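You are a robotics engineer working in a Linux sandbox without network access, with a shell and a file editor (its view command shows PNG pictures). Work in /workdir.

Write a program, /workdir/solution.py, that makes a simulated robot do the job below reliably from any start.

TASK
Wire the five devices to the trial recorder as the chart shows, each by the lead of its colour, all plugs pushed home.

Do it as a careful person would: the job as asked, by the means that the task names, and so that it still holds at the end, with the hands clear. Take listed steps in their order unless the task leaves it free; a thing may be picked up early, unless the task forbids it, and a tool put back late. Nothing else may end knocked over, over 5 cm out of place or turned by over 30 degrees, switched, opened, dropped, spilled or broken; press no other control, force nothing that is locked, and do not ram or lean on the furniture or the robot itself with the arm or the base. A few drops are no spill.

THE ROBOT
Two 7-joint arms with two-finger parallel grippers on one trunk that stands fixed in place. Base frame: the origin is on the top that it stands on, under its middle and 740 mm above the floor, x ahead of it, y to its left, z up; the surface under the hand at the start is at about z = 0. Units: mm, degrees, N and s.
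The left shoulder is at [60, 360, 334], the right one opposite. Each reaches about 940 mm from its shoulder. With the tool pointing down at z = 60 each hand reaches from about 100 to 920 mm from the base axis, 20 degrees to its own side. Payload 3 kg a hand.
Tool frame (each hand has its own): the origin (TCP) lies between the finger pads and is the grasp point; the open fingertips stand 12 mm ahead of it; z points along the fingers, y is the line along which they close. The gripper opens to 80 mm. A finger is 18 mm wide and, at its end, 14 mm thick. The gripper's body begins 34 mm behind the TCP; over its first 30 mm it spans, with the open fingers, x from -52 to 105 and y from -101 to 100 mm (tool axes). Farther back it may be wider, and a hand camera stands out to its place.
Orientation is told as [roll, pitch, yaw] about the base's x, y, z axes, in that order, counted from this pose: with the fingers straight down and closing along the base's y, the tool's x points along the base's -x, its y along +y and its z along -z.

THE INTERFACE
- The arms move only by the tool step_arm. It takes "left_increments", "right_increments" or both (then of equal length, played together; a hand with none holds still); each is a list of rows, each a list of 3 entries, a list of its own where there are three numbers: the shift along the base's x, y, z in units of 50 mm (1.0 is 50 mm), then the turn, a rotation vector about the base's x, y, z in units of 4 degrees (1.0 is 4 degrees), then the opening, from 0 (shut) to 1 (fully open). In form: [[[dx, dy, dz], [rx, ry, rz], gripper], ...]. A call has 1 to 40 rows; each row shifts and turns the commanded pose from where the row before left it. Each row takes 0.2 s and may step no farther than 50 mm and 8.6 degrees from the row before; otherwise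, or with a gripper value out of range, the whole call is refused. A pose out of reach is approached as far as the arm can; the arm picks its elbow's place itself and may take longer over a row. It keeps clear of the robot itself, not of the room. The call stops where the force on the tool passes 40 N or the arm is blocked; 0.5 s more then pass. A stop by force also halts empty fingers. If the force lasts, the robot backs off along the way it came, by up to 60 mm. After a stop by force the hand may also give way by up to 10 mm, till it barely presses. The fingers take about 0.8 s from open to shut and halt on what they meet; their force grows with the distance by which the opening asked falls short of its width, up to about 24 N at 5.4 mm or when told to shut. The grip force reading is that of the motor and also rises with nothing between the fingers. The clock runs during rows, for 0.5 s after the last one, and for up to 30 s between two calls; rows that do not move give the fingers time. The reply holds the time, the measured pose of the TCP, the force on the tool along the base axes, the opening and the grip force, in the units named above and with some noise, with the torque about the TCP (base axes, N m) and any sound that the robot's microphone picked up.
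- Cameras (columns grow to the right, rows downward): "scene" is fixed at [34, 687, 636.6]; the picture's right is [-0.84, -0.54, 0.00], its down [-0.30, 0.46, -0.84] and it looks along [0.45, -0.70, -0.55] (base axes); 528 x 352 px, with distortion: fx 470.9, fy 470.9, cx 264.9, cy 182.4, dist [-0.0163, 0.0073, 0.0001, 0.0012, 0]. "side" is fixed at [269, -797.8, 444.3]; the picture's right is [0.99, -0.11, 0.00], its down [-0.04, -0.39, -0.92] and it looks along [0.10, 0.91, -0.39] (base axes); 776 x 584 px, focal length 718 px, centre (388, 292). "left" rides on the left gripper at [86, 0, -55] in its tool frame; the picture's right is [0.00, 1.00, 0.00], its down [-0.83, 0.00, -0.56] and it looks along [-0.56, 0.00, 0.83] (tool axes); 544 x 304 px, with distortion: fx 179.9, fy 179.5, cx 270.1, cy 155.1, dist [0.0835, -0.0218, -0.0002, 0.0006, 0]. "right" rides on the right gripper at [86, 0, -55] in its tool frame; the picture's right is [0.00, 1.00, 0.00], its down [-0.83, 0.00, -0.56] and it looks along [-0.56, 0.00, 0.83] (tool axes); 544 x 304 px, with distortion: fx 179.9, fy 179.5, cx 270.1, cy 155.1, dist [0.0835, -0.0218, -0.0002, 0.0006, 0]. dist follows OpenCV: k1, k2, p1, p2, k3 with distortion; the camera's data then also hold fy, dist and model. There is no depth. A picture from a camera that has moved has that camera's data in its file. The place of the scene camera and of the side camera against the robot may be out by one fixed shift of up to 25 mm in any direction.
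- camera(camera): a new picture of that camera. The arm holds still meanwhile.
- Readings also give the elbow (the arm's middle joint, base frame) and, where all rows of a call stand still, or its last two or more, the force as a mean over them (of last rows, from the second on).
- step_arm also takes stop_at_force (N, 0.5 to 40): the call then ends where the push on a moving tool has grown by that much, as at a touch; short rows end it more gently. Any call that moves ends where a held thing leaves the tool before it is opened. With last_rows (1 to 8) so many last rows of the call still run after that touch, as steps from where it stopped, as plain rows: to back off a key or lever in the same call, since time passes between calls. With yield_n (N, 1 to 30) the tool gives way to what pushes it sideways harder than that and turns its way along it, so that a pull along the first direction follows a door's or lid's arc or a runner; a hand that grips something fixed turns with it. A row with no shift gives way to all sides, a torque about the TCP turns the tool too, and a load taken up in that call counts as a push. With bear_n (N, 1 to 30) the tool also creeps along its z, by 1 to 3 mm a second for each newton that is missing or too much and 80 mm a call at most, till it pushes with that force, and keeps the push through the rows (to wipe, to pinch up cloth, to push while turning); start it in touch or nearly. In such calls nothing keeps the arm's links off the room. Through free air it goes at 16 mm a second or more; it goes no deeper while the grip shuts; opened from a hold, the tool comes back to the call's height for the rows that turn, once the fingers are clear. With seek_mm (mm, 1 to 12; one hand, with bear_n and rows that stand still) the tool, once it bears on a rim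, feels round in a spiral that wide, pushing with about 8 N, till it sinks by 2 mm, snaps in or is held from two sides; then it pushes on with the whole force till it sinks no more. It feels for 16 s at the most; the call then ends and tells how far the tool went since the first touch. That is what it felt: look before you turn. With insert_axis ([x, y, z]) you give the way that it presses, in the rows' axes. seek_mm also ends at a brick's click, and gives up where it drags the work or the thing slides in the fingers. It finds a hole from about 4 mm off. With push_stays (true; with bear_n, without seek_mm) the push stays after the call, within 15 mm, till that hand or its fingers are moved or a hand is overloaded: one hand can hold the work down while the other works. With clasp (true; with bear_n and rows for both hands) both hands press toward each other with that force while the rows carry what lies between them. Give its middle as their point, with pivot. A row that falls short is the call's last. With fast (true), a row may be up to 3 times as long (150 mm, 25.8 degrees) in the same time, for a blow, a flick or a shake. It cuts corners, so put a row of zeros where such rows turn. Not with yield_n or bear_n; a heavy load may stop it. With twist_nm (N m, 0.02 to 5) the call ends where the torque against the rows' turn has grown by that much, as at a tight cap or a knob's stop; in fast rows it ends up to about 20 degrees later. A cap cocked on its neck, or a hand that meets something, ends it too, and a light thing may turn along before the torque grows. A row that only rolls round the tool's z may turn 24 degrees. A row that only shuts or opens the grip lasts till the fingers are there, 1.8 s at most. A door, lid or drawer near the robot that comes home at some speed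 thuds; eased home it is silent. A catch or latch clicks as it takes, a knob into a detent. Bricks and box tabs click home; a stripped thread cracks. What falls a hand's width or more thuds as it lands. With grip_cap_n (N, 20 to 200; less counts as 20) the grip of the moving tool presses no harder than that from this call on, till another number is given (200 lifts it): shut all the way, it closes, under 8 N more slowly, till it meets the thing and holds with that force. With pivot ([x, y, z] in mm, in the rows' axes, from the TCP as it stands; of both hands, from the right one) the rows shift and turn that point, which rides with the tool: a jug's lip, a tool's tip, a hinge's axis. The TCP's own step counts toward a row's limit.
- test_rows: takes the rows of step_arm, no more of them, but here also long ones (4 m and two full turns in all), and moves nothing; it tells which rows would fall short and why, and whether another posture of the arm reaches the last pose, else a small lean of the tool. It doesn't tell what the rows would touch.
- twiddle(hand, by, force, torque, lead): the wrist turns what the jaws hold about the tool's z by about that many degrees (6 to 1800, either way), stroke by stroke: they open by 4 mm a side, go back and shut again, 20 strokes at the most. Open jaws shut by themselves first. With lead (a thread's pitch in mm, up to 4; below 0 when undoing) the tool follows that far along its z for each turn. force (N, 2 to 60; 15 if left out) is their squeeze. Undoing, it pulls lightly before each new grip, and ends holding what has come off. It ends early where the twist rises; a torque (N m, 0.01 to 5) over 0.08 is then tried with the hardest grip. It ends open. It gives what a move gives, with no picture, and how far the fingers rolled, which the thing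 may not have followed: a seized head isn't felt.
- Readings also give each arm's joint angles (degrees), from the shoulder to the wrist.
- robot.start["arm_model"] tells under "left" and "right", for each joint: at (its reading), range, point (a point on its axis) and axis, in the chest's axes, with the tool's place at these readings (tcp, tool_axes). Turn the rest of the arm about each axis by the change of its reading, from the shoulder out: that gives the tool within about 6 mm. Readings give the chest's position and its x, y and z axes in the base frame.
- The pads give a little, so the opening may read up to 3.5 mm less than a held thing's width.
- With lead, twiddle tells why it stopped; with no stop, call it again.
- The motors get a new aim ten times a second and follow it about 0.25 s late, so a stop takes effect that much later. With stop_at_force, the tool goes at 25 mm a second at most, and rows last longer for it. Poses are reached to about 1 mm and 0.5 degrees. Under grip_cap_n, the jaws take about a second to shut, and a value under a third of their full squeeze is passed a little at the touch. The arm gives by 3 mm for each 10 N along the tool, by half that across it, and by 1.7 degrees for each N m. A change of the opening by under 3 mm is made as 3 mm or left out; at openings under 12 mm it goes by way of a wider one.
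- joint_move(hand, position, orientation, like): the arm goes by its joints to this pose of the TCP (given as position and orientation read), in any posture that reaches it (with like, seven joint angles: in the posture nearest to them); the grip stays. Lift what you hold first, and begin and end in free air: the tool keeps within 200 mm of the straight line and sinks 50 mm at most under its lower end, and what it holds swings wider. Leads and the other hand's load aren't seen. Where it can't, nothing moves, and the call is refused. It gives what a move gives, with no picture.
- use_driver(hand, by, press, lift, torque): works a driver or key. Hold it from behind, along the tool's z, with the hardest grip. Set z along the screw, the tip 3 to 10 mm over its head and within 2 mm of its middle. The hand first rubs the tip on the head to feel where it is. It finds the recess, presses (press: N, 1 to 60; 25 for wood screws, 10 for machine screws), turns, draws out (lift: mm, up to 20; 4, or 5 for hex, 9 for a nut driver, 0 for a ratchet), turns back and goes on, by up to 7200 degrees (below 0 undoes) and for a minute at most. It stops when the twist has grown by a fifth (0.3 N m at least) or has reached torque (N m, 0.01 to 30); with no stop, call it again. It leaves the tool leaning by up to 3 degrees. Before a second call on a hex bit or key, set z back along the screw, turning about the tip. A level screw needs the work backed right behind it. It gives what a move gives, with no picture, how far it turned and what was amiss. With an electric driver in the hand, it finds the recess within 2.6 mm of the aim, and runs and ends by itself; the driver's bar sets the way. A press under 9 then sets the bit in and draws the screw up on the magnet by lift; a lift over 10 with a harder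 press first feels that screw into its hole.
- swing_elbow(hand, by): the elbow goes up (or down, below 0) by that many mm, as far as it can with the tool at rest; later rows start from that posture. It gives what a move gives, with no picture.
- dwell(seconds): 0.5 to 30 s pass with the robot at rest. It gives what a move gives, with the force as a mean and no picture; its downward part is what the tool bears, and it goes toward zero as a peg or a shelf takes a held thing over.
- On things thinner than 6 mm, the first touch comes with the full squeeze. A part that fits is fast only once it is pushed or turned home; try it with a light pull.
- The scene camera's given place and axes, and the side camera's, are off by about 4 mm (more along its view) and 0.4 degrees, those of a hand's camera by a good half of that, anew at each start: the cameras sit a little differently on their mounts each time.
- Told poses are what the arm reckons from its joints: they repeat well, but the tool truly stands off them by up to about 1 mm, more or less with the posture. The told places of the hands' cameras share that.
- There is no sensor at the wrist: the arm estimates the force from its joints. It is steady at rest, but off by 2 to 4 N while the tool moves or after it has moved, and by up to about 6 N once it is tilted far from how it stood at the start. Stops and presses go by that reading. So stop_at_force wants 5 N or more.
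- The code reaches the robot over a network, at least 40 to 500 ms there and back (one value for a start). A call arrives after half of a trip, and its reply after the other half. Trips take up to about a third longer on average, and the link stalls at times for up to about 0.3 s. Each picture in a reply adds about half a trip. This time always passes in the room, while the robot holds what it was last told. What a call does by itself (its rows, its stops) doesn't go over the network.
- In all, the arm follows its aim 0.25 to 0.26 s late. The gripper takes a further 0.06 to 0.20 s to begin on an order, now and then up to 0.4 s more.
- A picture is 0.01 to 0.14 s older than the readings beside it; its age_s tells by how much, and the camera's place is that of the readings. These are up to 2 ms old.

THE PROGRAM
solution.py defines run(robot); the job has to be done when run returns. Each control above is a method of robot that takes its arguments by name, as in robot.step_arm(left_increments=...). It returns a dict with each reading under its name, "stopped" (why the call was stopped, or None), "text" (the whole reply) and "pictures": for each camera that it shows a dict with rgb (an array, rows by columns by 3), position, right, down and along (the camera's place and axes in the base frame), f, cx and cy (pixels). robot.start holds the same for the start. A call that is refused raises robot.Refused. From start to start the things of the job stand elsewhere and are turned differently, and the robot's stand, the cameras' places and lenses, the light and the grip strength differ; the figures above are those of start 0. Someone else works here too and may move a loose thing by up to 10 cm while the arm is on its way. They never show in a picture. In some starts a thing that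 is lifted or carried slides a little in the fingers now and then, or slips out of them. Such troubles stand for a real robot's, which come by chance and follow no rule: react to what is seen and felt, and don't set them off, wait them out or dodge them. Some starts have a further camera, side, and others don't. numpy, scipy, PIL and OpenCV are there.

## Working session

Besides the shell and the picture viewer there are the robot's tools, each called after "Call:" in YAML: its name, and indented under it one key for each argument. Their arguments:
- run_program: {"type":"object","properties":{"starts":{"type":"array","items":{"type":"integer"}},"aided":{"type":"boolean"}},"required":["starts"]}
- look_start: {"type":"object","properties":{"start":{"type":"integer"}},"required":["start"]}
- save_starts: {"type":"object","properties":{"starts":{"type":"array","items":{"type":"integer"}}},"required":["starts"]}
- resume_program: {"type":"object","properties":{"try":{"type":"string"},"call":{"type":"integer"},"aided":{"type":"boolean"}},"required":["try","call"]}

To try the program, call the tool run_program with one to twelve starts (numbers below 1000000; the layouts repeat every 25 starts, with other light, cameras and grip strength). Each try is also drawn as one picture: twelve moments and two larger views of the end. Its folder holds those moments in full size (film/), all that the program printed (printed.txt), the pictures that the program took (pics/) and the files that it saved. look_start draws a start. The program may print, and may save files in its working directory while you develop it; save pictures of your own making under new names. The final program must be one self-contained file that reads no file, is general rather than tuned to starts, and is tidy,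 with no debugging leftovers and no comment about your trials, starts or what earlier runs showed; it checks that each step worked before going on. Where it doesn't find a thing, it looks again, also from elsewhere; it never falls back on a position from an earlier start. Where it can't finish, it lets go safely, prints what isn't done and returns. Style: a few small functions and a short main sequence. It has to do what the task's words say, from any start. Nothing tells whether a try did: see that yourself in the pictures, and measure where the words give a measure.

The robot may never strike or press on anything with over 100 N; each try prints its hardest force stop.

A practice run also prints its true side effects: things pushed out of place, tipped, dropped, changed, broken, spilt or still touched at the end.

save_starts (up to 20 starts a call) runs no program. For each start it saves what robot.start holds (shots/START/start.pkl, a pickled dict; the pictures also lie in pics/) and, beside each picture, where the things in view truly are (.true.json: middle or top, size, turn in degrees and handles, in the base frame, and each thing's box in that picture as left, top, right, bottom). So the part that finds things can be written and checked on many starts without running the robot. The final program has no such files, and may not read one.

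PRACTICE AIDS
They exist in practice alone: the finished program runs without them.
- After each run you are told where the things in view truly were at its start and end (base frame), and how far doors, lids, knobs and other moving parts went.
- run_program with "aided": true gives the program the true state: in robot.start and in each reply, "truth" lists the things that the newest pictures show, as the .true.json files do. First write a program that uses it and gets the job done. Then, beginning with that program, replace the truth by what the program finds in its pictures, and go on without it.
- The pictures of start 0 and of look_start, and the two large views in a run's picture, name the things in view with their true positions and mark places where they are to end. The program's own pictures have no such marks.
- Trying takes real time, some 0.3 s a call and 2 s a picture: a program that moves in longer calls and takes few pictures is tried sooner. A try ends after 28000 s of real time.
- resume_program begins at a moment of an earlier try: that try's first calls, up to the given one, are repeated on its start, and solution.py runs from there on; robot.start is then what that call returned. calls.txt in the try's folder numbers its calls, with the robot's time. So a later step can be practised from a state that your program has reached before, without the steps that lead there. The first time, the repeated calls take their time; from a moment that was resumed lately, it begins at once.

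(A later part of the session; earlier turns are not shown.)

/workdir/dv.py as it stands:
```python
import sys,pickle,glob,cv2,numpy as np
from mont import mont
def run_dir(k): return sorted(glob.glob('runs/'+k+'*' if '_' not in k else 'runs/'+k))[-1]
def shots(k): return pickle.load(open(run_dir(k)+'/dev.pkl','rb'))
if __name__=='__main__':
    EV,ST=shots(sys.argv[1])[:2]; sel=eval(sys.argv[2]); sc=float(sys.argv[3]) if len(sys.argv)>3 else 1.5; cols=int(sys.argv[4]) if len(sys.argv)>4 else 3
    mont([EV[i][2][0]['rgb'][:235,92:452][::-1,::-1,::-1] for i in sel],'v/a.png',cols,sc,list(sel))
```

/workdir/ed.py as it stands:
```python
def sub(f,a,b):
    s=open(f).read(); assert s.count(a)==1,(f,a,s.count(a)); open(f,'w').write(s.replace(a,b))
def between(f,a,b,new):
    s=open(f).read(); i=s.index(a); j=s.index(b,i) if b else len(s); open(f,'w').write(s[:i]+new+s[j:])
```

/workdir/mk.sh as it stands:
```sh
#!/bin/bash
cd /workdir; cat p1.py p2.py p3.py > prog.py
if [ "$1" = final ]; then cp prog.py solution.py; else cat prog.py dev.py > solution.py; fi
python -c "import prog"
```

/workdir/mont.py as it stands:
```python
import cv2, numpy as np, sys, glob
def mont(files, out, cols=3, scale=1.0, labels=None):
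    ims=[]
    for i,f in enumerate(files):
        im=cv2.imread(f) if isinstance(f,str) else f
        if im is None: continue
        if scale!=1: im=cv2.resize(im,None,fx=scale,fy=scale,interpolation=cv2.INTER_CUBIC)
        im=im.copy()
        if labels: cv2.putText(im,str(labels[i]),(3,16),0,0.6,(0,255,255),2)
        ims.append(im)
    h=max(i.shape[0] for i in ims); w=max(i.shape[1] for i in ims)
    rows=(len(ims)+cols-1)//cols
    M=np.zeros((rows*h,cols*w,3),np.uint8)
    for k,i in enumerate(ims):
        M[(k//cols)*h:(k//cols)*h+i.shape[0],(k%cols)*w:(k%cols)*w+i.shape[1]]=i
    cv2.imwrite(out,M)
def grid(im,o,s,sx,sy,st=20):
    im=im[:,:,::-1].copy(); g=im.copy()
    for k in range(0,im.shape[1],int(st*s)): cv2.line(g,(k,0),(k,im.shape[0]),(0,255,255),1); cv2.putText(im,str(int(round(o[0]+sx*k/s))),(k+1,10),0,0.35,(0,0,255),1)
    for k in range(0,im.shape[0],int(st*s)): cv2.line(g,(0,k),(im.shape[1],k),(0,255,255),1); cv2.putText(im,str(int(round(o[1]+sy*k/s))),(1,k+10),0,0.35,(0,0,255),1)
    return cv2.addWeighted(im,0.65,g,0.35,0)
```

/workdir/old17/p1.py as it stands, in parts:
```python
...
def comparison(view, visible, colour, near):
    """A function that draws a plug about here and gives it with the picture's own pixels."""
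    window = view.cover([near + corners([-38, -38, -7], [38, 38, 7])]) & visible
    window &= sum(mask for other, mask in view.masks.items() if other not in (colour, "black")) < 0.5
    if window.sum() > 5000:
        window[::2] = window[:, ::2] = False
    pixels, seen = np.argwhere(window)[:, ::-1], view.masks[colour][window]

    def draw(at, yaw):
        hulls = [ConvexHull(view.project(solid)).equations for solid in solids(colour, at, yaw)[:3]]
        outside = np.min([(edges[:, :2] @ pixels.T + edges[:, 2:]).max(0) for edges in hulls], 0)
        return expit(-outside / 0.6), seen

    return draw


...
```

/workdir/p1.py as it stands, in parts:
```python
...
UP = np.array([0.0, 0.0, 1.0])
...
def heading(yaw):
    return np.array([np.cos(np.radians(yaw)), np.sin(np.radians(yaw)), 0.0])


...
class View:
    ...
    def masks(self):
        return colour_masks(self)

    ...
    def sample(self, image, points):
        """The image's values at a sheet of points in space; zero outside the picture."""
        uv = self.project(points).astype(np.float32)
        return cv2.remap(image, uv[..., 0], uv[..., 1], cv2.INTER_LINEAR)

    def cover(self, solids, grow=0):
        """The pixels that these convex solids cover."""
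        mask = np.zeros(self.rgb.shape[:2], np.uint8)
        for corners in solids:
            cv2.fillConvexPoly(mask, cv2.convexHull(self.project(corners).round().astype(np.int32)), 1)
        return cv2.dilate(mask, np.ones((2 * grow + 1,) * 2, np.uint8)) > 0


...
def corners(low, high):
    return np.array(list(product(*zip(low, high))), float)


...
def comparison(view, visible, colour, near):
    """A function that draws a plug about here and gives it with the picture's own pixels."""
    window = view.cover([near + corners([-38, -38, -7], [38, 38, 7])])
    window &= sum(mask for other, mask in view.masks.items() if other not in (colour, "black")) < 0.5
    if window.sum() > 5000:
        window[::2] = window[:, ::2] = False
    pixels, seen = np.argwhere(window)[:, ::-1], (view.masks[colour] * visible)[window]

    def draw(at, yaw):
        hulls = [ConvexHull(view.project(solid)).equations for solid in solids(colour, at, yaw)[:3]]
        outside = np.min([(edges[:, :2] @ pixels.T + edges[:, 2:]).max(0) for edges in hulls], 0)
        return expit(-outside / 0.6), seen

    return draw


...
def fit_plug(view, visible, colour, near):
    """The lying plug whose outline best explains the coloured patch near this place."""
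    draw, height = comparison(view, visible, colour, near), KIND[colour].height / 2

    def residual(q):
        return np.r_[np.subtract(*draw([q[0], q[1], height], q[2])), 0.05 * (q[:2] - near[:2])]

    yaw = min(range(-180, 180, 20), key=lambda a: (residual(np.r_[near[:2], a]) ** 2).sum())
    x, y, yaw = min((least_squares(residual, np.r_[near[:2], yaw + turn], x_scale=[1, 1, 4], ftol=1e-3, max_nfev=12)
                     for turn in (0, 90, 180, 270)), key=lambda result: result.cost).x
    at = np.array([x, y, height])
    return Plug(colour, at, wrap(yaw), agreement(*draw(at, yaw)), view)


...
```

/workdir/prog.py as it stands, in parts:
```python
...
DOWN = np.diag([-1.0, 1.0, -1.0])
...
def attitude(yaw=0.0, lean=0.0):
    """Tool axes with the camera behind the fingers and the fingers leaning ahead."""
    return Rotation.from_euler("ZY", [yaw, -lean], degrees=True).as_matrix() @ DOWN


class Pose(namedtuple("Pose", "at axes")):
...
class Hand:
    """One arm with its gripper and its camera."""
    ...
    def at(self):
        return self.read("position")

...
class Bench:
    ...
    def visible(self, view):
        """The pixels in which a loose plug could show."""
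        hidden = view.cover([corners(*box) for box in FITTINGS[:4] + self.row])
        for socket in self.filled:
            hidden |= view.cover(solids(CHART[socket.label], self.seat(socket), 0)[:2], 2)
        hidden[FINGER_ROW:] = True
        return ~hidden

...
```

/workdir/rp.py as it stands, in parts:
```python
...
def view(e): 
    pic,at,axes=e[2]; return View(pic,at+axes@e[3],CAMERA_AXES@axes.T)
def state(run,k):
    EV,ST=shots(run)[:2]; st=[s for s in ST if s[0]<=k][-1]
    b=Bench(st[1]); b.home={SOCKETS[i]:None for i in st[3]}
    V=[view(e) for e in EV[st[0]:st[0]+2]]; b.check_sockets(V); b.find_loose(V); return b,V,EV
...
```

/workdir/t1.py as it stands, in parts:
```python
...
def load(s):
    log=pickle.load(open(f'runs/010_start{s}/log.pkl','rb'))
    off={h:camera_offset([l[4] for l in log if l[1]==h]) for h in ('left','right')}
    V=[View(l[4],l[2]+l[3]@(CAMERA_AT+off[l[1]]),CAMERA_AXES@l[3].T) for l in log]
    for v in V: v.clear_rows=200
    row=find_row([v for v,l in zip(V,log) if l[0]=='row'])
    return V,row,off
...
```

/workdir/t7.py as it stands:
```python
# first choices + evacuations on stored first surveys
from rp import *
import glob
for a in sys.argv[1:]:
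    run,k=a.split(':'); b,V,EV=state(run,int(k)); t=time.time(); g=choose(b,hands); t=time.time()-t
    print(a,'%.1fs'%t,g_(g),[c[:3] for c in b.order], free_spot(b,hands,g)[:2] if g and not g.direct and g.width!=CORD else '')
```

```bash
cd /workdir && cat > e1.py <<'EOF'
from ed import *
sub('p1.py','''    window = view.cover([near + corners([-38, -38, -7], [38, 38, 7])])
''','''    window = view.cover([near + corners([-38, -38, -7], [38, 38, 7])]) & visible
''')
sub('p1.py',"(view.masks[colour] * visible)[window]","view.masks[colour][window]")
sub('p1.py','''    yaw = min(range(-180, 180, 20), key=lambda a: (residual(np.r_[near[:2], a]) ** 2).sum())
    x, y, yaw = min((least_squares(residual, np.r_[near[:2], yaw + turn], x_scale=[1, 1, 4], ftol=1e-3, max_nfev=12)
                     for turn in (0, 90, 180, 270)), key=lambda result: result.cost).x
''','''    def doubt(result):
        """The misfit, doubled if the sleeve that tells the plug's back from its front is not in sight."""
        sleeve = np.r_[result.x[:2], 0] - np.array([[[22], [28], [34]]]) * heading(result.x[2])
        return result.cost * (2 - view.sample(visible.astype(np.float32), sleeve + height * UP).mean())

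    yaw = min(range(-180, 180, 20), key=lambda a: (residual(np.r_[near[:2], a]) ** 2).sum())
    x, y, yaw = min((least_squares(residual, np.r_[near[:2], yaw + turn], x_scale=[1, 1, 4], ftol=1e-3, max_nfev=12)
                     for turn in (0, 90, 180, 270)), key=doubt).x
''')
EOF
python e1.py && ./mk.sh && cat > t8.py <<'EOF'
# refit in aim pictures: run:pic:colour:x:y
from rp import *
for a in sys.argv[1:]:
    run,k,c,x,y=a.split(':'); k=int(k); b,V,EV=state(run,k)
    p=min([p for p in b.loose if p.colour.startswith(c)],key=lambda p:np.hypot(p.at[0]-float(x),p.at[1]-float(y)))
    v=view(EV[k]); q=fit_plug(v,b.visible(v),p.colour,p.at)
    print(a,'survey',p.at[:2].round(1),round(p.yaw),round(p.fit,2),'close',q.at[:2].round(1),round(q.yaw),round(q.fit,2), 'z',v.at[2].round())
EOF
python t8.py 020_start11:51:blu:478:310 020_start13:22:ora:475:-146 020_start14:41:ora:469:-44 020_start15:13:gre:476:99 020_start16:19:ora:482:-21 020_start18:19:bla:476:-224 020_start18:39:ora:469:60 020_start18:51:blu:482:313; grep -A3 "pic38 " runs/017_start11/dev.txt | cut -c1-200; python t7.py 017_start11:38
```

```text
020_start11:51:blu:478:310 survey [478.5 310. ] 25 0.9 close [478.8 308.7] 22 0.95 z 87.0
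020_start13:22:ora:475:-146 survey [ 475.2 -146.9] -45 0.89 close [ 474.8 -145.4] -43 0.96 z 86.0
020_start14:41:ora:469:-44 survey [469.2 -44.6] -29 0.92 close [472.2 -45.4] -30 0.96 z 108.0
020_start15:13:gre:476:99 survey [476.1  99.1] -3 0.84 close [475.8  99.4] -2 0.94 z 95.0
020_start16:19:ora:482:-21 survey [482.  -21.1] -5 0.93 close [481.4 -20.9] -7 0.95 z 85.0
020_start18:19:bla:476:-224 survey [ 476.4 -224.7] -12 0.87 close [ 475.6 -223.9] -12 0.96 z 83.0
020_start18:39:ora:469:60 survey [469.3  60.9] -26 0.91 close [470.1  59.6] -25 0.95 z 83.0
020_start18:51:blu:482:313 survey [482.2 313.9] 26 0.91 close [483.2 312.6] 23 0.94 z 84.0
SURVEY pic38 t637 home 9 filled 9 bla(483,-20,-148)
  out dCAM:1.0 dHEA:-0.5 dMIC:0.5 dSTO:-1.0 rCAM:0.0 rHEA:-2.5 rMIC:0.0 rSCR:0.0 rSTO:2.0
017_start11:38 0.3s right black (484,-20) yaw29 skew0 lean6 hold204 op13 cost2805 -> ~devSCREEN back130 ['bla'] 
```

```bash
cd /workdir && python sm.py '020_start*' | grep -v AIMFAIL | cut -c1-260
```

```text
== runs/020_start0
  ok: p8:bla(450,-189)>(398,-148) p11:bla(422,-172)>(398,-148)
p14 h0/0 r bla (418,-170) y-22 s0 l6 h54 c0 ~aside w2.9 lay(390,-148)
  ok: p17:ora(464,73)>(358,16) recMIC devMIC p26:ora(402,51)>(354,20) devCAM recCAM p35:bla(409,-176)>(398,-148) p38:bla(423,-173)>(390,-148) recSTOP devSTOP recHEAT
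p50 h7/7 views4 found10 r ora (442,33) y-61 s0 l6 h174 c285 ~devHEAT back130 w0.0 NOTAKE
p54 h7/7 views4 found10 l ora (441,35) y-64 s50 l6 h124 c125 ~devHEAT back100 w4.8 !force(407,146,15) NOTAKE
p58 h7/7 views4 found10 l ora (439,51) y-64 s0 l6 h214 c264 ~devHEAT back130 !force(363,229,20) NOTAKE
p62 h7/7 l ora (432,53) y-71 s50 l6 h224 c70 ~devHEAT back130 w0.0 NOTAKE
p64 h7/7 l ora (433,51) y-71 s25 l6 h224 c34 ~devHEAT back130 w2.5 !force(340,270,14) NOTAKE
p66 h6/7 !force(463,95,40) PRESS recorder HEAT True
p68 h7/7 l ora (428,53) y-72 s0 l6 h114 c291 ~devHEAT back103 w4.0 !force(401,154,16) NOTAKE
  ok: devHEAT
p74 h8/8 r bla (412,-176) y-28 s0 l6 h54 c41 ~devSCREEN back38 w3.1 lay(386,-148)
p77 h8/8 r bla (394,-171) y-24 s0 l10 h16 c245 devSCREEN back20 w20.4 ok
p80 h9/9 l bla (474,-148) y-17 s0 l6 h144 c92 ~recSCREEN back130 w3.1 !force(221,-188,102) NOTAKE
  ok: recSCREEN
p85 h10/10
== runs/020_start2
  ok: p8:ora(386,-46)>(330,-56) p11:gre(349,28)>(262,-4) devCAM recCAM recMIC devMIC devHEAT recHEAT* p32:red(391,-361)>(302,-352)
p35 h6/6 l red (405,-318) y-16 s0 l6 h54 c13 ~aside back29 w2.5 lay(374,-256)
  ok: recSCREEN devSCREEN recSTOP devSTOP
p50 h10/10
== runs/020_start4
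p8 h0/0 r red (445,-320) y-32 s0 l6 h64 c4 ~aside back19 w2.9 lay(418,-396)
p11 h0/0 views4 found10 r bla (394,-223) y-32 s0 l10 h16 c0 devSCREEN w20.2 ok
  ok: recSCREEN p19:gre(331,83)>(302,160) p22:gre(348,38)>(418,88)*
p25 h1/2 PRESS recorder SCREEN True
p27 h2/2 r red (463,-282) y-2 s0 l16 h21 c0 recSTOP back26 w13.4 ok
  ok: devSTOP p33:ora(456,-45)>(386,-64) recCAM p39:gre(362,148)>(198,284)*
p42 h5/5 views6 found9 unfold75 r blu (205,240) y133 s180 l10 h16 c172 ~devCAM NOTAKE
p49 h5/5 r blu (207,239) y133 s180 l6 h64 c103 ~devCAM back62 w2.6 lay(270,180)
p52 h5/5 r blu (269,182) y99 s0 l22 h26 c102 devCAM w16.3 !force(475,218,52) ok
  ok: devHEAT
p58 h7/7 l ora (421,-85) y-52 s0 l27 h21 c0 recHEAT back20 w16.3 ok
  ok: recMIC devMIC
p67 h10/10
== runs/020_start6
  ok: p8:ora(430,12)>(438,92) devCAM recCAM devHEAT
p20 h3/3 views6 found9 l ora (411,-32) y-27 s0 l10 h16 c0 recHEAT w16.3 ok
p27 h4/4 l red (317,-211) y-10 s0 l6 h94 c6 ~aside back91 w2.6 NOTAKE
  ok: recSCREEN
p33 h5/5 l bla (429,-168) y8 s0 l6 h74 c0 ~devSCREEN back76 w2.6 NOTAKE
p36 h5/5 views6 found9 r bla (359,-194) y-9 s0 l10 h11 c0 ~devSCREEN w20.2 lay(358,-216)
  ok: devSCREEN
p46 h6/6 l gre (320,38) y-4 s0 l6 h64 c76 ~recMIC back50 w2.6 lay(258,8)
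  ok: devMIC recMIC p55:red(244,-228)>(234,-200)~ p58:red(239,-214)>(234,-196)~
p61 h8/8 l red (236,-216) y-139 s180 l6 h54 c0 ~recSTOP w2.9 lay(226,-200)
p64 h8/8 l red (219,-199) y-129 s50 l6 h54 c0 ~recSTOP w2.6 lay(218,-196)
  ok: recSTOP
p70 h9/9 l red (322,-184) y-129 s180 l10 h16 c225 ~devSTOP back44 w13.8 lay(406,-176)
p73 h9/9 l red (407,-176) y-98 s50 l6 h64 c2 ~devSTOP back23 w2.9 lay(418,-160)
  ok: devSTOP
p79 h10/10
== runs/020_start11
  ok: p8:red(436,-249)>(422,-296) recSCREEN devSCREEN p17:ora(411,114)>(366,120)
p20 h1/2 !force(464,-259,39) PRESS device SCREEN True
p22 h2/2 l blu (451,349) y29 s0 l16 h26 c0 ~aside w16.0 !force(409,444,18) lay(422,444)
  ok: p25:ora(427,68)>(422,60) recMIC
p31 h3/3 l gre (437,265) y30 s0 l6 h74 c5 ~devMIC back101 w2.7 NOTAKE
p34 h3/3 l gre (354,226) y63 s0 l10 h16 c0 devMIC back44 w13.7 ok
  ok: recSTOP devSTOP devHEAT recHEAT
p55 h8/8 l blu (479,310) y25 s0 l6 h54 c0 ~aside w2.3 lay(430,276)
  ok: devCAM
p61 h8/9 PRESS recorder SCREEN True
p63 h9/9 r blu (429,274) y-2 s0 l6 h54 c28 ~recCAM back53 w3.1 !force(361,278,20) NOTAKE
p66 h9/9 r blu (413,259) y-15 s0 l6 h94 c0 ~recCAM back97 w2.7 NOTAKE
p69 h9/9 r blu (339,277) y-35 s0 l10 h21 c0 recCAM back26 w16.4 ok
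p72 h9/10 !force(465,-259,40) PRESS device SCREEN True
p74 h10/10
== runs/020_start12
  ok: p8:blu(434,279)>(354,316) recMIC devMIC devHEAT recHEAT
p23 h4/4 r red (369,-233) y-29 s0 l10 h16 c0 ~aside back32 w13.6 lay(406,-192)
  ok: recSCREEN devSCREEN recSTOP devSTOP recCAM
p41 h9/9 r blu (407,320) y73 s0 l6 h214 c49 ~devCAM back130 w2.4 !force(305,106,16) !force(306,107,31) NOTAKE
p43 h9/9 l blu (409,219) y48 s0 l22 h26 c14 devCAM w16.4 NOSNAP
p46 h9/10 !force(459,269,39) PRESS device CAM False
p48 h9/10 !force(463,269,40) PRESS device CAM True
p50 h10/10
== runs/020_start13
  ok: p8:blu(370,141)>(430,120) recMIC devMIC devHEAT
p26 h3/3 r ora (474,-146) y-45 s25 l6 h54 c0 ~recHEAT w2.8 lay(422,-164)
  ok: recHEAT devCAM
p35 h5/5 l blu (434,115) y20 s0 l10 h16 c242 recCAM w16.2 !held_(427,114,66) NOTAKE
p38 h5/5 r blu (452,74) y-16 s0 l6 h134 c0 ~recCAM back130 w3.1 NOTAKE
p40 h5/5 l blu (337,124) y-23 s0 l10 h16 c0 recCAM back11 w16.2 ok
  ok: p43:bla(382,-217)>(402,-244) recSTOP devSTOP recSCREEN devSCREEN
p58 h10/10
== runs/020_start14
  ok: p8:blu(401,337)>(366,340) p11:blu(426,295)>(322,272) recMIC devMIC p20:bla(398,-132)>(406,-144)
p23 h2/2 l bla (383,-87) y25 s0 l6 h64 c36 ~aside back23 w2.2 lay(202,-108)
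  ok: recSTOP devSTOP
p32 h4/4 l ora (452,-6) y19 s0 l16 h26 c0 devHEAT w16.2 NOSNAP
p35 h4/5 !force(460,185,39) PRESS device HEAT False
p37 h4/5 PRESS device HEAT True
p45 h5/5 r ora (466,-43) y-31 s25 l6 h54 c0 ~recHEAT w2.2 lay(422,-32)
  ok: recHEAT recSCREEN
p54 h7/7 r bla (409,-106) y-1 s0 l6 h154 c0 ~devSCREEN back130 !force(278,-116,13) w3.0 !force(208,-56,16) !force(203,-57,82) NOTAKE
p56 h7/7 r bla (339,-75) y35 s0 l6 h104 c0 ~devSCREEN back93 w2.7 NOTAKE
p59 h6/7 !force(463,-47,40) PRESS recorder SCREEN True
p61 h7/7 r bla (272,-107) y-17 s0 l10 h16 c0 devSCREEN back10 w20.0 ok
  ok: recCAM
p67 h9/9 l blu (346,294) y77 s0 l22 h26 c0 devCAM w15.9 !force(477,272,48) ok
p70 h10/10
== runs/020_start15
  ok: recMIC
  ok: p26:ora(444,-81)>(402,-80) recCAM
p32 h2/2 r blu (314,232) y87 s0 l22 h26 c0 devCAM w15.8 !force(477,219,48) NOSNAP
p35 h2/3 PRESS device CAM True
p37 h3/3 l gre (476,99) y-4 s0 l6 h74 c0 ~devMIC back70 w2.2 !force(343,87,84) NOTAKE
  ok: devMIC devHEAT recHEAT
p49 h6/6 l red (370,-322) y-31 s0 l10 h16 c0 ~aside w13.7 !force(292,-301,26) lay(294,-300)
p52 h6/6 views6 found9 r bla (378,-249) y-6 s0 l10 h16 c0 devSCREEN w20.2 ok
p59 h7/7 views4 found10 r bla (395,-204) y5 s0 l10 h16 c0 recSCREEN w20.2 ok
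  ok: devSTOP
p67 h9/9 r red (451,-221) y-7 s0 l10 h26 c93 recSTOP back26 w13.7 ok
p70 h10/10
== runs/020_start16
  ok: p8:gre(411,70)>(226,52)
p11 h0/0 r bla (485,-199) y-25 s0 l6 h64 c0 ~aside w3.0 lay(422,-156)
  ok: devHEAT
p23 h1/1 r ora (476,-20) y-7 s0 l6 h54 c0 ~recHEAT back23 w3.0 lay(422,-12)
p26 h1/1 r ora (432,-24) y-28 s0 l10 h16 c0 recHEAT w16.3 !held_(417,-23,89) !force(423,-22,26) NOTAKE
  ok: recHEAT recSTOP devSTOP recSCREEN
p41 h5/5 r bla (459,-242) y-12 s0 l6 h54 c92 ~devSCREEN back50 w2.6 lay(390,-244)
p44 h5/5 r bla (392,-268) y-41 s0 l10 h26 c278 devSCREEN back14 w20.4 ok
p47 h6/6 l gre (388,117) y-8 s0 l10 h21 c3 ~aside back14 w13.7 lay(314,124)
  ok: recCAM p53:blu(430,194)>(422,192)~ devCAM recMIC devMIC
p65 h10/10
== runs/020_start17
  ok: recCAM devCAM recMIC devMIC devHEAT recHEAT p26:red(410,-199)>(410,-296) recSCREEN devSCREEN recSTOP devSTOP
p41 h10/10
== runs/020_start18
p8 h0/0 r red (400,-258) y-38 s0 l10 h16 c49 ~aside w14.0 !force(424,-360,28) lay(426,-360)
  ok: recSCREEN
p14 h1/1 r bla (447,-189) y33 s0 l22 h21 c0 devSCREEN w20.2 !held_(428,-194,49) !force(433,-194,21) NOTAKE
p23 h1/1 r bla (476,-224) y-12 s0 l6 h54 c0 ~devSCREEN w2.8 lay(422,-224)
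p26 h1/1 views4 found10 r bla (425,-230) y-11 s0 l10 h16 c0 devSCREEN w20.2 ok
  ok: p31:gre(403,201)>(402,220) p34:gre(401,152)>(422,140)
  ok: p43:ora(438,22)>(394,-16) p46:gre(402,220)>(438,176)
  ok: devCAM
p55 h3/3 r blu (482,313) y26 s0 l6 h174 c0 ~recCAM back70 w3.2 NOTAKE
  ok: recCAM
p60 h4/4 l ora (463,62) y-24 s0 l6 h54 c0 ~aside w2.8 POP !force(341,81,45) lay(358,84)
  ok: p63:ora(402,78)>(434,100) recCAM
p69 h4/4 l ora (434,100) y-1 s0 l10 h11 c0 ~aside w16.4 !force(373,60,118) lay(374,60)
  ok: recMIC devMIC recHEAT
p81 h7/7 l ora (407,65) y-83 s0 l22 h26 c222 devHEAT back32 w16.4 ok
p84 h8/8 r red (387,-350) y-78 s0 l6 h74 c14 ~devSTOP back91 w3.2 NOTAKE
p87 h8/8 l red (340,-260) y-91 s0 l6 h54 c7 ~recSTOP w2.8 lay(282,-244)
p90 h8/8 r red (373,-262) y-70 s0 l10 h16 c116 recSTOP w14.0 NOTIN !force(328,-275,23) lay(330,-276)
  ok: recSTOP devSTOP
p99 h10/10
```

```bash
cd /workdir && ls runs/020_start0 runs/020_start0/film | head -40; cat runs/020_start0/printed.txt | tail -5; head -c 600 runs/020_start0/calls.txt; grep "  out" runs/020_start0/dev.txt | tail -4; grep -h "  out" runs/020_start*/dev.txt | awk 'NF==11' | tail -14
```

```text
runs/020_start0:
calls.txt
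dev.pkl
dev.txt
film
film.png
pics
printed.txt
solution.py

runs/020_start0/film:
00_0s.png
01_35s.png
02_84s.png
03_125s.png
04_183s.png
05_297s.png
06_419s.png
07_661s.png
08_775s.png
09_912s.png
10_1132s.png
11_1317s.png
                      ~~~~~~~~~~~^^^^^^^
  File "solution.py", line 661, in lead_orders
    cost = 300 * sum(harm[pair] for pair in combinations(order, 2)) + 1500 * len(bench.free(order[0]))
                                                                                            ~~~~~^^^
IndexError: tuple index out of range
1 2.4 s step_arm
2 4.8 s step_arm
3 5.3 s camera
4 7.7 s step_arm
5 8.2 s camera
6 10.7 s step_arm
7 11.2 s camera
8 13.6 s step_arm
9 14.1 s camera
10 17.9 s step_arm
11 19.9 s step_arm
12 20.5 s camera
13 22.9 s step_arm
14 23.4 s camera
15 25.8 s step_arm
16 26.3 s camera
17 28.8 s step_arm
18 29.3 s camera
19 32.4 s step_arm
20 35.0 s step_arm
21 35.5 s camera
22 36.3 s camera
23 43.7 s step_arm
24 48.5 s step_arm
25 49.0 s camera
26 52.0 s step_arm
27 54.2 s step_arm
28 56.2 s step_arm
29 59.4 s step_arm
30 62.8 s step_arm
31 65.4 s step_arm
32 67.2 s step_arm
33 73.4 s step_arm
34 75.7 s  out dCAM:0.0 dHEA:0.0 dMIC:-0.5 dSTO:-4.0 rCAM:1.5 rHEA:-0.5 rMIC:1.5 rSTO:-2.0
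  out dCAM:0.0 dHEA:0.0 dMIC:0.0 dSCR:-1.5 dSTO:-3.5 rCAM:1.0 rHEA:-1.5 rMIC:1.0 rSTO:-1.5
  out dCAM:0.0 dHEA:-0.5 dMIC:0.0 dSCR:-0.5 dSTO:-4.0 rCAM:1.0 rHEA:-1.5 rMIC:1.5 rSTO:-1.5
  out dCAM:0.0 dHEA:0.0 dMIC:-0.5 dSCR:-0.5 dSTO:-3.5 rCAM:1.0 rHEA:-1.5 rMIC:1.5 rSCR:-2.0 rSTO:-2.0
  out dCAM:1.5 dHEA:0.0 dMIC:0.5 dSCR:2.0 dSTO:-2.0 rCAM:0.5 rHEA:-3.0 rMIC:0.0 rSCR:0.5 rSTO:1.0
  out dCAM:1.5 dHEA:-0.5 dMIC:0.5 dSCR:1.5 dSTO:-2.0 rCAM:0.5 rHEA:-3.0 rMIC:0.5 rSCR:0.0 rSTO:1.0
  out dCAM:5.0 dHEA:-0.5 dMIC:0.0 dSCR:-0.5 dSTO:-1.5 rCAM:2.0 rHEA:-2.0 rMIC:1.0 rSCR:0.0 rSTO:0.0
  out dCAM:1.0 dHEA:0.5 dMIC:-0.5 dSCR:-0.5 dSTO:-2.0 rCAM:2.0 rHEA:-1.5 rMIC:1.5 rSCR:0.0 rSTO:0.0
  out dCAM:-0.5 dHEA:0.0 dMIC:-0.5 dSCR:-0.5 dSTO:-1.5 rCAM:2.0 rHEA:-0.5 rMIC:1.5 rSCR:0.0 rSTO:0.0
  out dCAM:0.0 dHEA:1.0 dMIC:0.0 dSCR:-0.5 dSTO:-2.5 rCAM:1.0 rHEA:-1.5 rMIC:0.5 rSCR:-0.5 rSTO:-1.0
  out dCAM:0.0 dHEA:-0.5 dMIC:-1.0 dSCR:2.5 dSTO:-0.5 rCAM:2.0 rHEA:-1.5 rMIC:0.0 rSCR:1.0 rSTO:1.5
  out dCAM:-0.5 dHEA:-1.0 dMIC:-1.0 dSCR:0.0 dSTO:-2.5 rCAM:1.5 rHEA:-2.5 rMIC:-0.5 rSCR:-1.5 rSTO:-0.5
  out dCAM:1.5 dHEA:0.5 dMIC:1.0 dSCR:0.0 dSTO:-2.0 rCAM:0.0 rHEA:-2.0 rMIC:-1.0 rSCR:0.0 rSTO:0.0
  out dCAM:0.0 dHEA:0.0 dMIC:-0.5 dSCR:0.0 dSTO:-2.5 rCAM:0.5 rHEA:-2.0 rMIC:0.5 rSCR:0.0 rSTO:-0.5
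  out dCAM:0.0 dHEA:-0.5 dMIC:0.0 dSCR:1.0 dSTO:-1.5 rCAM:0.0 rHEA:-4.0 rMIC:-1.0 rSCR:2.0 rSTO:1.5
  out dCAM:-1.0 dHEA:-1.5 dMIC:-1.0 dSCR:0.5 dSTO:-2.0 rCAM:1.5 rHEA:-2.0 rMIC:1.0 rSCR:0.5 rSTO:0.0
  out dCAM:-1.5 dHEA:-3.0 dMIC:-1.5 dSCR:-1.0 dSTO:-2.0 rCAM:1.5 rHEA:-3.5 rMIC:0.0 rSCR:-1.0 rSTO:-0.5
  out dCAM:0.0 dHEA:0.5 dMIC:-0.5 dSCR:0.0 dSTO:-2.0 rCAM:0.5 rHEA:-1.5 rMIC:0.5 rSCR:0.5 rSTO:0.0
```

```bash
cd /workdir && for d in runs/020_start*; do grep -B9 " PRESS" $d/dev.txt | grep -v "^SURVEY" | awk -v d=$d '/  out/{print d, $0} /snap|pop|PRESS|stopped/{print "   ", $0}' | cut -c1-170; done | head -70
```

```text
runs/020_start0   out dCAM:0.0 dMIC:-0.5 dSTO:-3.5 rCAM:1.0 rHEA:1.0 rMIC:1.5 rSTO:-2.0
       .t976 (463.0,95.9,40.1) F (-0.5,1.6,0.1) w 9.2  stopped in row 5 (left hand): the force on the tool changed by as much
     PRESS recorder HEAT True
runs/020_start11   out dSCR:1.5 rSCR:0.5
       .t229 (464.8,-259.6,39.9) F (-2.5,1.6,0.3) w 9.8  stopped in row 5 (right hand): the force on the tool changed by as muc
     PRESS device SCREEN True
runs/020_start11   out dCAM:1.0 dHEA:-1.0 dMIC:0.5 dSCR:1.0 dSTO:-1.5 rHEA:-2.5 rMIC:0.5 rSCR:1.0 rSTO:1.5
     PRESS recorder SCREEN True
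runs/020_start11   out dCAM:1.5 dHEA:0.0 dMIC:0.5 dSCR:2.0 dSTO:-2.0 rCAM:0.5 rHEA:-3.0 rMIC:0.0 rSCR:0.5 rSTO:1.0
       .t988 (465.2,-259.8,40.9) F (-1.3,0.8,-0.3) w 9.8  stopped in row 5 (right hand): the force on the tool changed by as muc
     PRESS device SCREEN True
runs/020_start12   out dCAM:5.0 dHEA:-0.5 dMIC:0.0 dSCR:-0.5 dSTO:-1.5 rCAM:2.0 rHEA:-2.0 rMIC:1.0 rSCR:0.0 rSTO:0.0
       .t709 (459.9,269.7,39.6) F (-0.1,1.0,-0.8) w 10.0  stopped in row 4 (left hand): the force on the tool changed by as much
     PRESS device CAM False
runs/020_start12   out dCAM:1.0 dHEA:0.5 dMIC:-0.5 dSCR:-0.5 dSTO:-2.0 rCAM:2.0 rHEA:-1.5 rMIC:1.5 rSCR:0.0 rSTO:0.0
       .t742 (463.3,269.4,40.0) F (2.0,1.2,-1.8) w 9.6  stopped in row 5 (left hand): the force on the tool changed by as much
       .t744 (465.1,269.7,38.6) F (-5.9,0.7,-2.2) w 9.6 snap 
     PRESS device CAM True
runs/020_start14   out dHEA:5.5 dMIC:-0.5 dSTO:0.0 rMIC:0.5 rSTO:2.0
       .t448 (460.3,185.0,39.9) F (-1.3,-0.5,0.5) w 9.7  stopped in row 4 (left hand): the force on the tool changed by as much
       .t455 (464.2,186.4,42.2) F (-2.3,-1.4,0.6) w 9.7 snap 
     PRESS device HEAT False
runs/020_start14   out dHEA:-0.5 dMIC:-1.0 dSTO:0.5 rMIC:0.5 rSTO:2.0
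     PRESS device HEAT True
runs/020_start14   out dHEA:0.0 dMIC:0.0 dSTO:-0.5 rHEA:-0.5 rMIC:0.5 rSCR:2.5 rSTO:2.0
       .t751 (463.7,-47.7,40.7) F (-1.7,-0.2,-0.9) w 10.3  stopped in row 5 (right hand): the force on the tool changed by as muc
     PRESS recorder SCREEN True
       .t316 (477.4,219.4,48.1) F (-2.1,0.0,-0.6) w 29.2  stopped in row 1 (right hand): the force on the tool changed by as muc
runs/020_start15   out dCAM:-1.5 rCAM:0.5 rMIC:-0.5
     PRESS device CAM True
runs/020_start4   out dSCR:-1.5 rSCR:-1.0
     PRESS recorder SCREEN True
```

```bash
cd /workdir && grep -B22 -m1 "PRESS device CAM False" runs/020_start12/dev.txt | cut -c1-150; grep -A14 "PRESS device CAM False" runs/020_start12/dev.txt | cut -c1-150;  grep -B14 -m1 "PRESS device HEAT False" runs/020_start14/dev.txt | cut -c1-150; head -1 runs/020_start12/dev.txt
```

```text
 aim pic45 left blue (409.4,219.0) yaw48 fit0.92 skew0 lean22 hold26 op30 c14 cost57 -> devCAM
   grip (400.3,209.1,16.3) w 16.4 F (2.3,0.2,-0.3)
 take True 16.2
   .t666 (461.4,270.2,44.5) F (3.1,1.3,-0.8) w 16.4  
   .t668 (461.8,269.4,44.2) F (3.8,1.0,-1.2) w 16.4  
   .t677 (475.8,270.7,44.6) F (1.0,0.6,-0.5) w 16.2  stopped in row 2 (left hand): it sank and bears again, or is held from
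   .t678 (475.8,270.7,44.7) F (-4.9,0.7,1.1) w 16.2  
   .t680 (476.0,270.7,44.8) F (-13.6,0.8,2.6) w 16.2  
   .t681 (476.3,270.8,45.0) F (-18.0,-0.5,0.0) w 16.2  
   .t682 (477.7,270.7,44.5) F (-22.1,0.4,2.4) w 16.2  
   .t684 (477.8,270.8,44.6) F (-28.6,-0.5,2.6) w 16.2  
   .t685 (477.8,270.7,44.3) F (-4.6,-1.2,-2.6) w 16.2  
 plug_in True seated at (480.3,269.5,44.1) NOT HOME
SURVEY pic46 t695 home 9 filled 10 
  out dCAM:5.0 dHEA:-0.5 dMIC:0.0 dSCR:-0.5 dSTO:-1.5 rCAM:2.0 rHEA:-2.0 rMIC:1.0 rSCR:0.0 rSTO:0.0
   .t709 (459.9,269.7,39.6) F (-0.1,1.0,-0.8) w 10.0  stopped in row 4 (left hand): the force on the tool changed by as much
   .t711 (460.1,269.7,39.4) F (-5.1,1.4,-0.1) w 10.0  
   .t712 (460.5,270.4,39.1) F (-13.7,-0.1,-1.0) w 10.0  
   .t713 (461.0,270.4,38.6) F (-17.3,0.4,-0.6) w 10.0  
   .t714 (461.1,270.7,37.8) F (-22.5,-0.4,0.1) w 10.0  
   .t716 (461.7,270.6,37.3) F (-30.5,-1.2,0.2) w 10.0  
   .t717 (462.8,269.5,42.3) F (-0.9,2.9,-1.1) w 10.0  
 PRESS device CAM False
 PRESS device CAM False
SURVEY pic48 t727 home 9 filled 10 
  out dCAM:1.0 dHEA:0.5 dMIC:-0.5 dSCR:-0.5 dSTO:-2.0 rCAM:2.0 rHEA:-1.5 rMIC:1.5 rSCR:0.0 rSTO:0.0
   .t742 (463.3,269.4,40.0) F (2.0,1.2,-1.8) w 9.6  stopped in row 5 (left hand): the force on the tool changed by as much
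   .t743 (463.7,269.9,39.8) F (-2.8,0.2,-2.9) w 9.6  
   .t744 (465.1,269.7,38.6) F (-5.9,0.7,-2.2) w 9.6 snap 
 PRESS device CAM True
SURVEY pic50 t755 home 10 filled 10 
  out dCAM:-0.5 dHEA:0.0 dMIC:-0.5 dSCR:-0.5 dSTO:-1.5 rCAM:2.0 rHEA:-0.5 rMIC:1.5 rSCR:0.0 rSTO:0.0
   .t422 (474.9,184.8,42.2) F (-22.9,0.2,3.8) w 15.9  
   .t424 (475.5,184.7,42.3) F (-26.7,1.6,2.8) w 15.9  
   .t425 (476.2,184.9,42.4) F (-30.1,0.8,3.7) w 15.9  
   .t426 (476.2,184.8,42.2) F (-2.1,-1.0,-2.7) w 15.9  
 plug_in True seated at (482.0,185.2,43.5) NOT HOME
SURVEY pic35 t434 home 4 filled 5 blu(323,271,1) blu(350,336,7) ora(469,-44,-28) bla(405,-106,1) bla(192,-79,36)
  out dHEA:5.5 dMIC:-0.5 dSTO:0.0 rMIC:0.5 rSTO:2.0
   .t448 (460.3,185.0,39.9) F (-1.3,-0.5,0.5) w 9.7  stopped in row 4 (left hand): the force on the tool changed by as much
   .t449 (460.6,184.9,39.8) F (-6.0,0.1,0.4) w 9.5  
   .t450 (461.0,184.5,40.3) F (-11.5,0.0,-0.7) w 9.5  
   .t452 (461.6,184.3,39.4) F (-16.8,1.6,0.6) w 9.5  
   .t453 (461.9,184.3,39.3) F (-23.5,1.3,0.5) w 9.5  
   .t454 (462.2,184.2,38.9) F (-29.6,2.2,1.3) w 9.5  
   .t455 (464.2,186.4,42.2) F (-2.3,-1.4,0.6) w 9.7 snap 
 PRESS device HEAT False
ROW [ 5.10038591e+02 -4.92894441e-01  1.42108547e-14] ['(2.2,1.1,-1.0)', '(-1.3,0.2,1.9)']
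```

```bash
cd /workdir && python - <<'EOF'
from dv import shots
import numpy as np,glob,re
for d in sorted(glob.glob('runs/020_start*')):
    EV,ST=shots(d[5:])[:2]
    for st in ST:
        for e in EV[st[0]:st[0]+2]:
            at=e[2][1]
            if np.linalg.norm(np.abs(at)-[410,190,280])>5: print(d,st[0],e[1],at.round())
EOF
python top.py 3 020_start6:20,36 020_start15:52,59 020_start4:11,42 2>/dev/null; grep -A1 "pic20 \|pic36 " runs/020_start6/dev.txt | grep SURV | cut -c1-200; grep "SURVEY pic52 " runs/020_start15/dev.txt
```

```text
runs/020_start4 11 right [ 526. -349.  134.]
runs/020_start4 42 left [494. 179. 171.]
SURVEY pic20 t266 home 3 filled 3 gre(313,53,-18) ora(411,-32,-25) red(317,-211,-10) red(305,-269,-24) bla(362,-107,23) bla(390,-152,25)
SURVEY pic36 t458 home 5 filled 5 gre(314,57,-12) gre(320,38,-5) red(257,-174,-114) bla(360,-195,-9)
SURVEY pic52 t628 home 6 filled 6 red(302,-329,-19) bla(378,-251,-6) bla(394,-206,-1)
```

View /workdir/v/a.png

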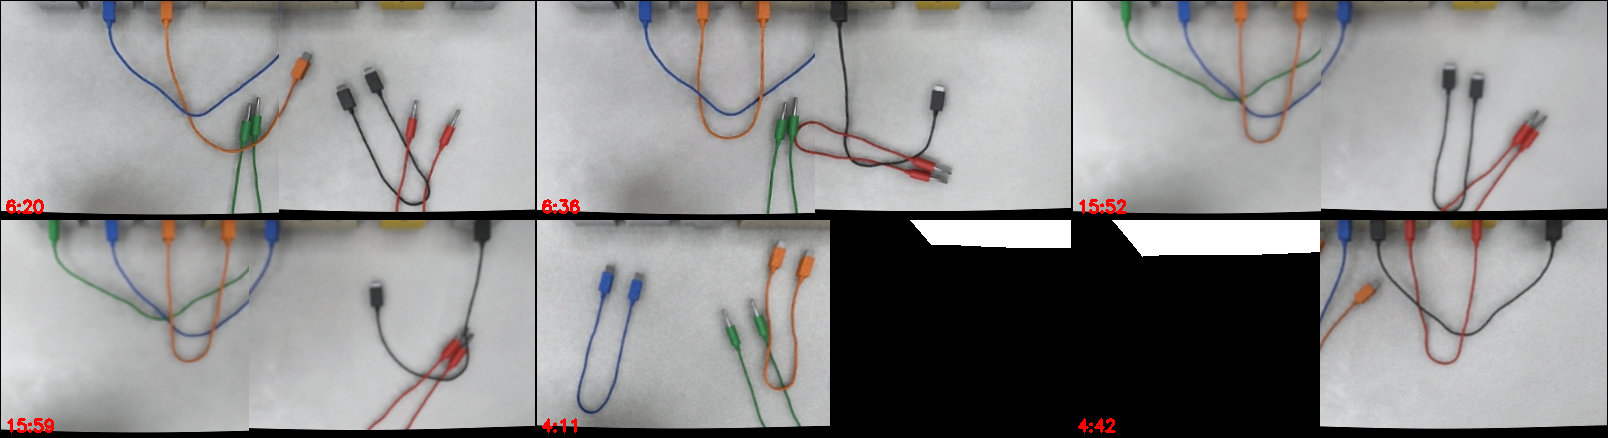

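```bash
cd /workdir && grep -B12 "SURVEY pic11 " runs/020_start4/dev.txt | cut -c1-190; grep -B9 "SURVEY pic42 " runs/020_start4/dev.txt | cut -c1-190; python - <<'EOF'
from dv import shots
import numpy as np
from scipy.spatial.transform import Rotation as R
EV,ST=shots('020_start4')[:2]
for k in (10,11,12,13,14,41,42,43,44,45): print(k,EV[k][1],EV[k][2][1].round(),R.from_matrix(EV[k][2][2]@np.diag([-1,1,-1])).as_euler('xyz',degrees=True).round())
EOF
grep -n "joint_move" runs/020_start4/calls.txt
```

```text
ROW [ 5.07811193e+02 -5.07500000e+01 -1.42108547e-14] ['(-0.5,2.2,-0.5)', '(1.0,-0.9,3.1)']
SURVEY pic8 t29 home 0 filled 0 gre(331,83,20) gre(347,38,20) blu(405,242,-14) blu(418,289,-14) ora(440,-34,-16) ora(456,13,-18) red(471,-281,-32) red(445,-322,-33) bla(392,-225,-33) bla(418
  out
 plan right red (444.6,-321.8) yaw-33 fit0.88 skew0 lean6 hold64 op17 c5 cost586 -> ~aside
 aim pic10 right red (445.2,-320.2) yaw-32 fit0.95 skew0 lean6 hold64 op17 c4 cost593 -> ~aside
 * back19
   grip (402.9,-294.6,13.8) w 2.9 F (-0.6,-1.1,0.7)
 take False 2.9
 LAY (418.0,-396.0,0.0)
SURVEY pic11 t79 home 0 filled 0 gre(331,83,20) gre(348,38,20) blu(405,242,-13) blu(417,289,-12) ora(439,-34,-16) ora(456,13,-18) red(473,-284,-2) red(422,-405,-23) bla(418,-184,-32) bla(393
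   .t519 (491.8,-50.2,42.4) F (-3.1,-1.8,-3.6) w 16.3  
 plug_in True seated at (490.5,-50.8,42.5) HOME
SURVEY pic39 t529 home 5 filled 5 gre(361,147,39) gre(414,93,17) blu(413,259,60) ora(399,-71,-39) ora(476,11,-28)
  out dSCR:-0.5 dSTO:-2.0 rCAM:0.5 rSCR:-0.5 rSTO:-0.5
 plan left green (361.4,147.3) yaw39 fit0.90 skew0 lean10 hold11 op28 c254 cost963 -> ~aside
 aim pic41 left green (362.9,148.2) yaw40 fit0.95 skew0 lean10 hold16 op28 c257 cost950 -> ~aside
   grip (361.8,147.6,16.5) w 13.8 F (-4.2,2.9,4.8)
 take False 13.8
 LAY (198.0,284.0,0.0)
SURVEY pic42 t584 home 5 filled 5 gre(410,94,6) blu(208,241,130) ora(400,-71,-46) ora(474,12,-27)
10 right [ 413. -303.   75.] [ -0. -10. -30.]
11 left [410. 190. 279.] [-0. 20. -0.]
12 right [ 526. -349.  134.] [-13. -24.   0.]
13 left [390. 129. 180.] [0. 5. 0.]
14 right [ 390. -130.  180.] [-0.  5. -0.]
41 left [364. 150.  75.] [ -0. -10.  39.]
42 left [494. 179. 171.] [-22. -26.   4.]
43 right [ 410. -190.  280.] [-0. 20. -0.]
44 left [390. 131. 180.] [-0.  5.  0.]
45 right [ 390. -130.  180.] [0. 5. 0.]
35:35 69.6 s joint_move
98:98 234.5 s joint_move
156:156 370.9 s joint_move
181:181 433.2 s joint_move
234:234 568.9 s joint_move
270:270 650.4 s joint_move
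338:338 832.8 s joint_move
```

```bash
cd /workdir && sed -n '28,40p;228,238p' runs/020_start4/calls.txt; python - <<'EOF'
from dv import shots
import numpy as np
from scipy.spatial.transform import Rotation as R
EV,ST=shots('020_start4')[:2]
p=EV[12][2][0]; print({k:v for k,v in p.items() if k!='rgb'})
EOF
grep -c joint_move runs/020_start*/calls.txt
```

```text
28 46.4 s step_arm
29 49.6 s step_arm
30 55.4 s step_arm
31 57.8 s step_arm
32 59.4 s step_arm
33 65.6 s step_arm
34 67.1 s step_arm
35 69.6 s joint_move
36 70.7 s step_arm
37 73.1 s step_arm
38 73.3 s camera
39 73.7 s camera
40 77.1 s step_arm
228 548.7 s step_arm
229 557.9 s step_arm
230 560.5 s step_arm
231 562.1 s step_arm
232 563.0 s step_arm
233 566.4 s step_arm
234 568.9 s joint_move
235 570.1 s step_arm
236 572.4 s step_arm
237 572.7 s camera
238 573.0 s camera
{'position': array([ 425.8, -337.4,  147.5]), 'right': array([ 0.0941,  0.9731, -0.2105]), 'down': array([0.5265, 0.1307, 0.84  ]), 'along': array([ 0.8449, -0.1899, -0.5001]), 'f': 179.9, 'cx': 270.1, 'cy': 155.1, 'fy': 179.5, 'dist': array([ 0.0835, -0.0218, -0.0002,  0.0006,  0.    ]), 'model': 'radial', 'age_s': 0.048}
runs/020_start0/calls.txt:8
runs/020_start11/calls.txt:8
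runs/020_start12/calls.txt:4
runs/020_start13/calls.txt:4
runs/020_start14/calls.txt:8
runs/020_start15/calls.txt:5
runs/020_start16/calls.txt:4
runs/020_start17/calls.txt:2
runs/020_start18/calls.txt:10
runs/020_start2/calls.txt:5
runs/020_start4/calls.txt:7
runs/020_start6/calls.txt:7
```

```bash
cd /workdir && cat prog.py > solution.py && cat >> solution.py <<'EOF'

def run(robot):
    h = Hand(robot, "right")
    print(robot.start["text"][:1500])
    pose = Pose(np.array([410, -190, 280.]), attitude(0, -20))
    angles = Rotation.from_matrix(pose.axes @ DOWN).as_euler("xyz", degrees=True)
    r = robot.joint_move(hand="right", position=pose.at.tolist(), orientation=angles.tolist(), like=[14.2, -6.8, 5.3, 134.1, 0.8, 52.7, 18.9])
    print(r["text"][:1500])
EOF
python -c "
import pickle
s=pickle.load(open('shots/4/start.pkl','rb')); print(s['right_joint angles'],s['left_joint angles'], s['right_position'])
for j in s['arm_model']['right']['joints'] if 'joints' in s['arm_model']['right'] else [s['arm_model']['right']]: print(j)
"
```

```text
[-0.1, -11.4, -0.9, 127.9, -0.2, 63.7, -0.9] [16.5, -2.8, 6.1, 122.8, 0.3, 60.0, 22.4] [546.3, -369.1, 355.6]
{'at': [-0.11, -11.38, -0.9, 127.86, -0.2, 63.68, -0.91], 'range': [[-164.0, 164.0], [-99.0, 99.0], [-164.0, 164.0], [6.0, 174.0], [-164.0, 164.0], [-33.0, 179.0], [-209.0, 119.0]], 'point': [[60.0, -360.0, 0.0], [60.0, -360.0, 0.0], [-2.4, -359.9, 309.8], [78.5, -361.3, 326.1], [458.9, -367.6, 228.8], [458.9, -367.6, 228.8], [546.6, -369.0, 121.5]], 'axis': [[0.0, 0.0, 1.0], [0.0019, 1.0, 0.0], [-0.1974, 0.0004, 0.9803], [0.0173, 0.9998, 0.0031], [0.895, -0.0141, -0.4458], [0.0158, 0.9999, 0.0001], [-0.0027, 0.0001, -1.0]], 'slides': [False, False, False, False, False, False, False], 'tcp': [546.4, -369.0, 21.5], 'tool_axes':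 [[-1.0, 0.0, 0.0027], [0.0, 1.0, 0.0001], [-0.0027, 0.0001, -1.0]]}
```

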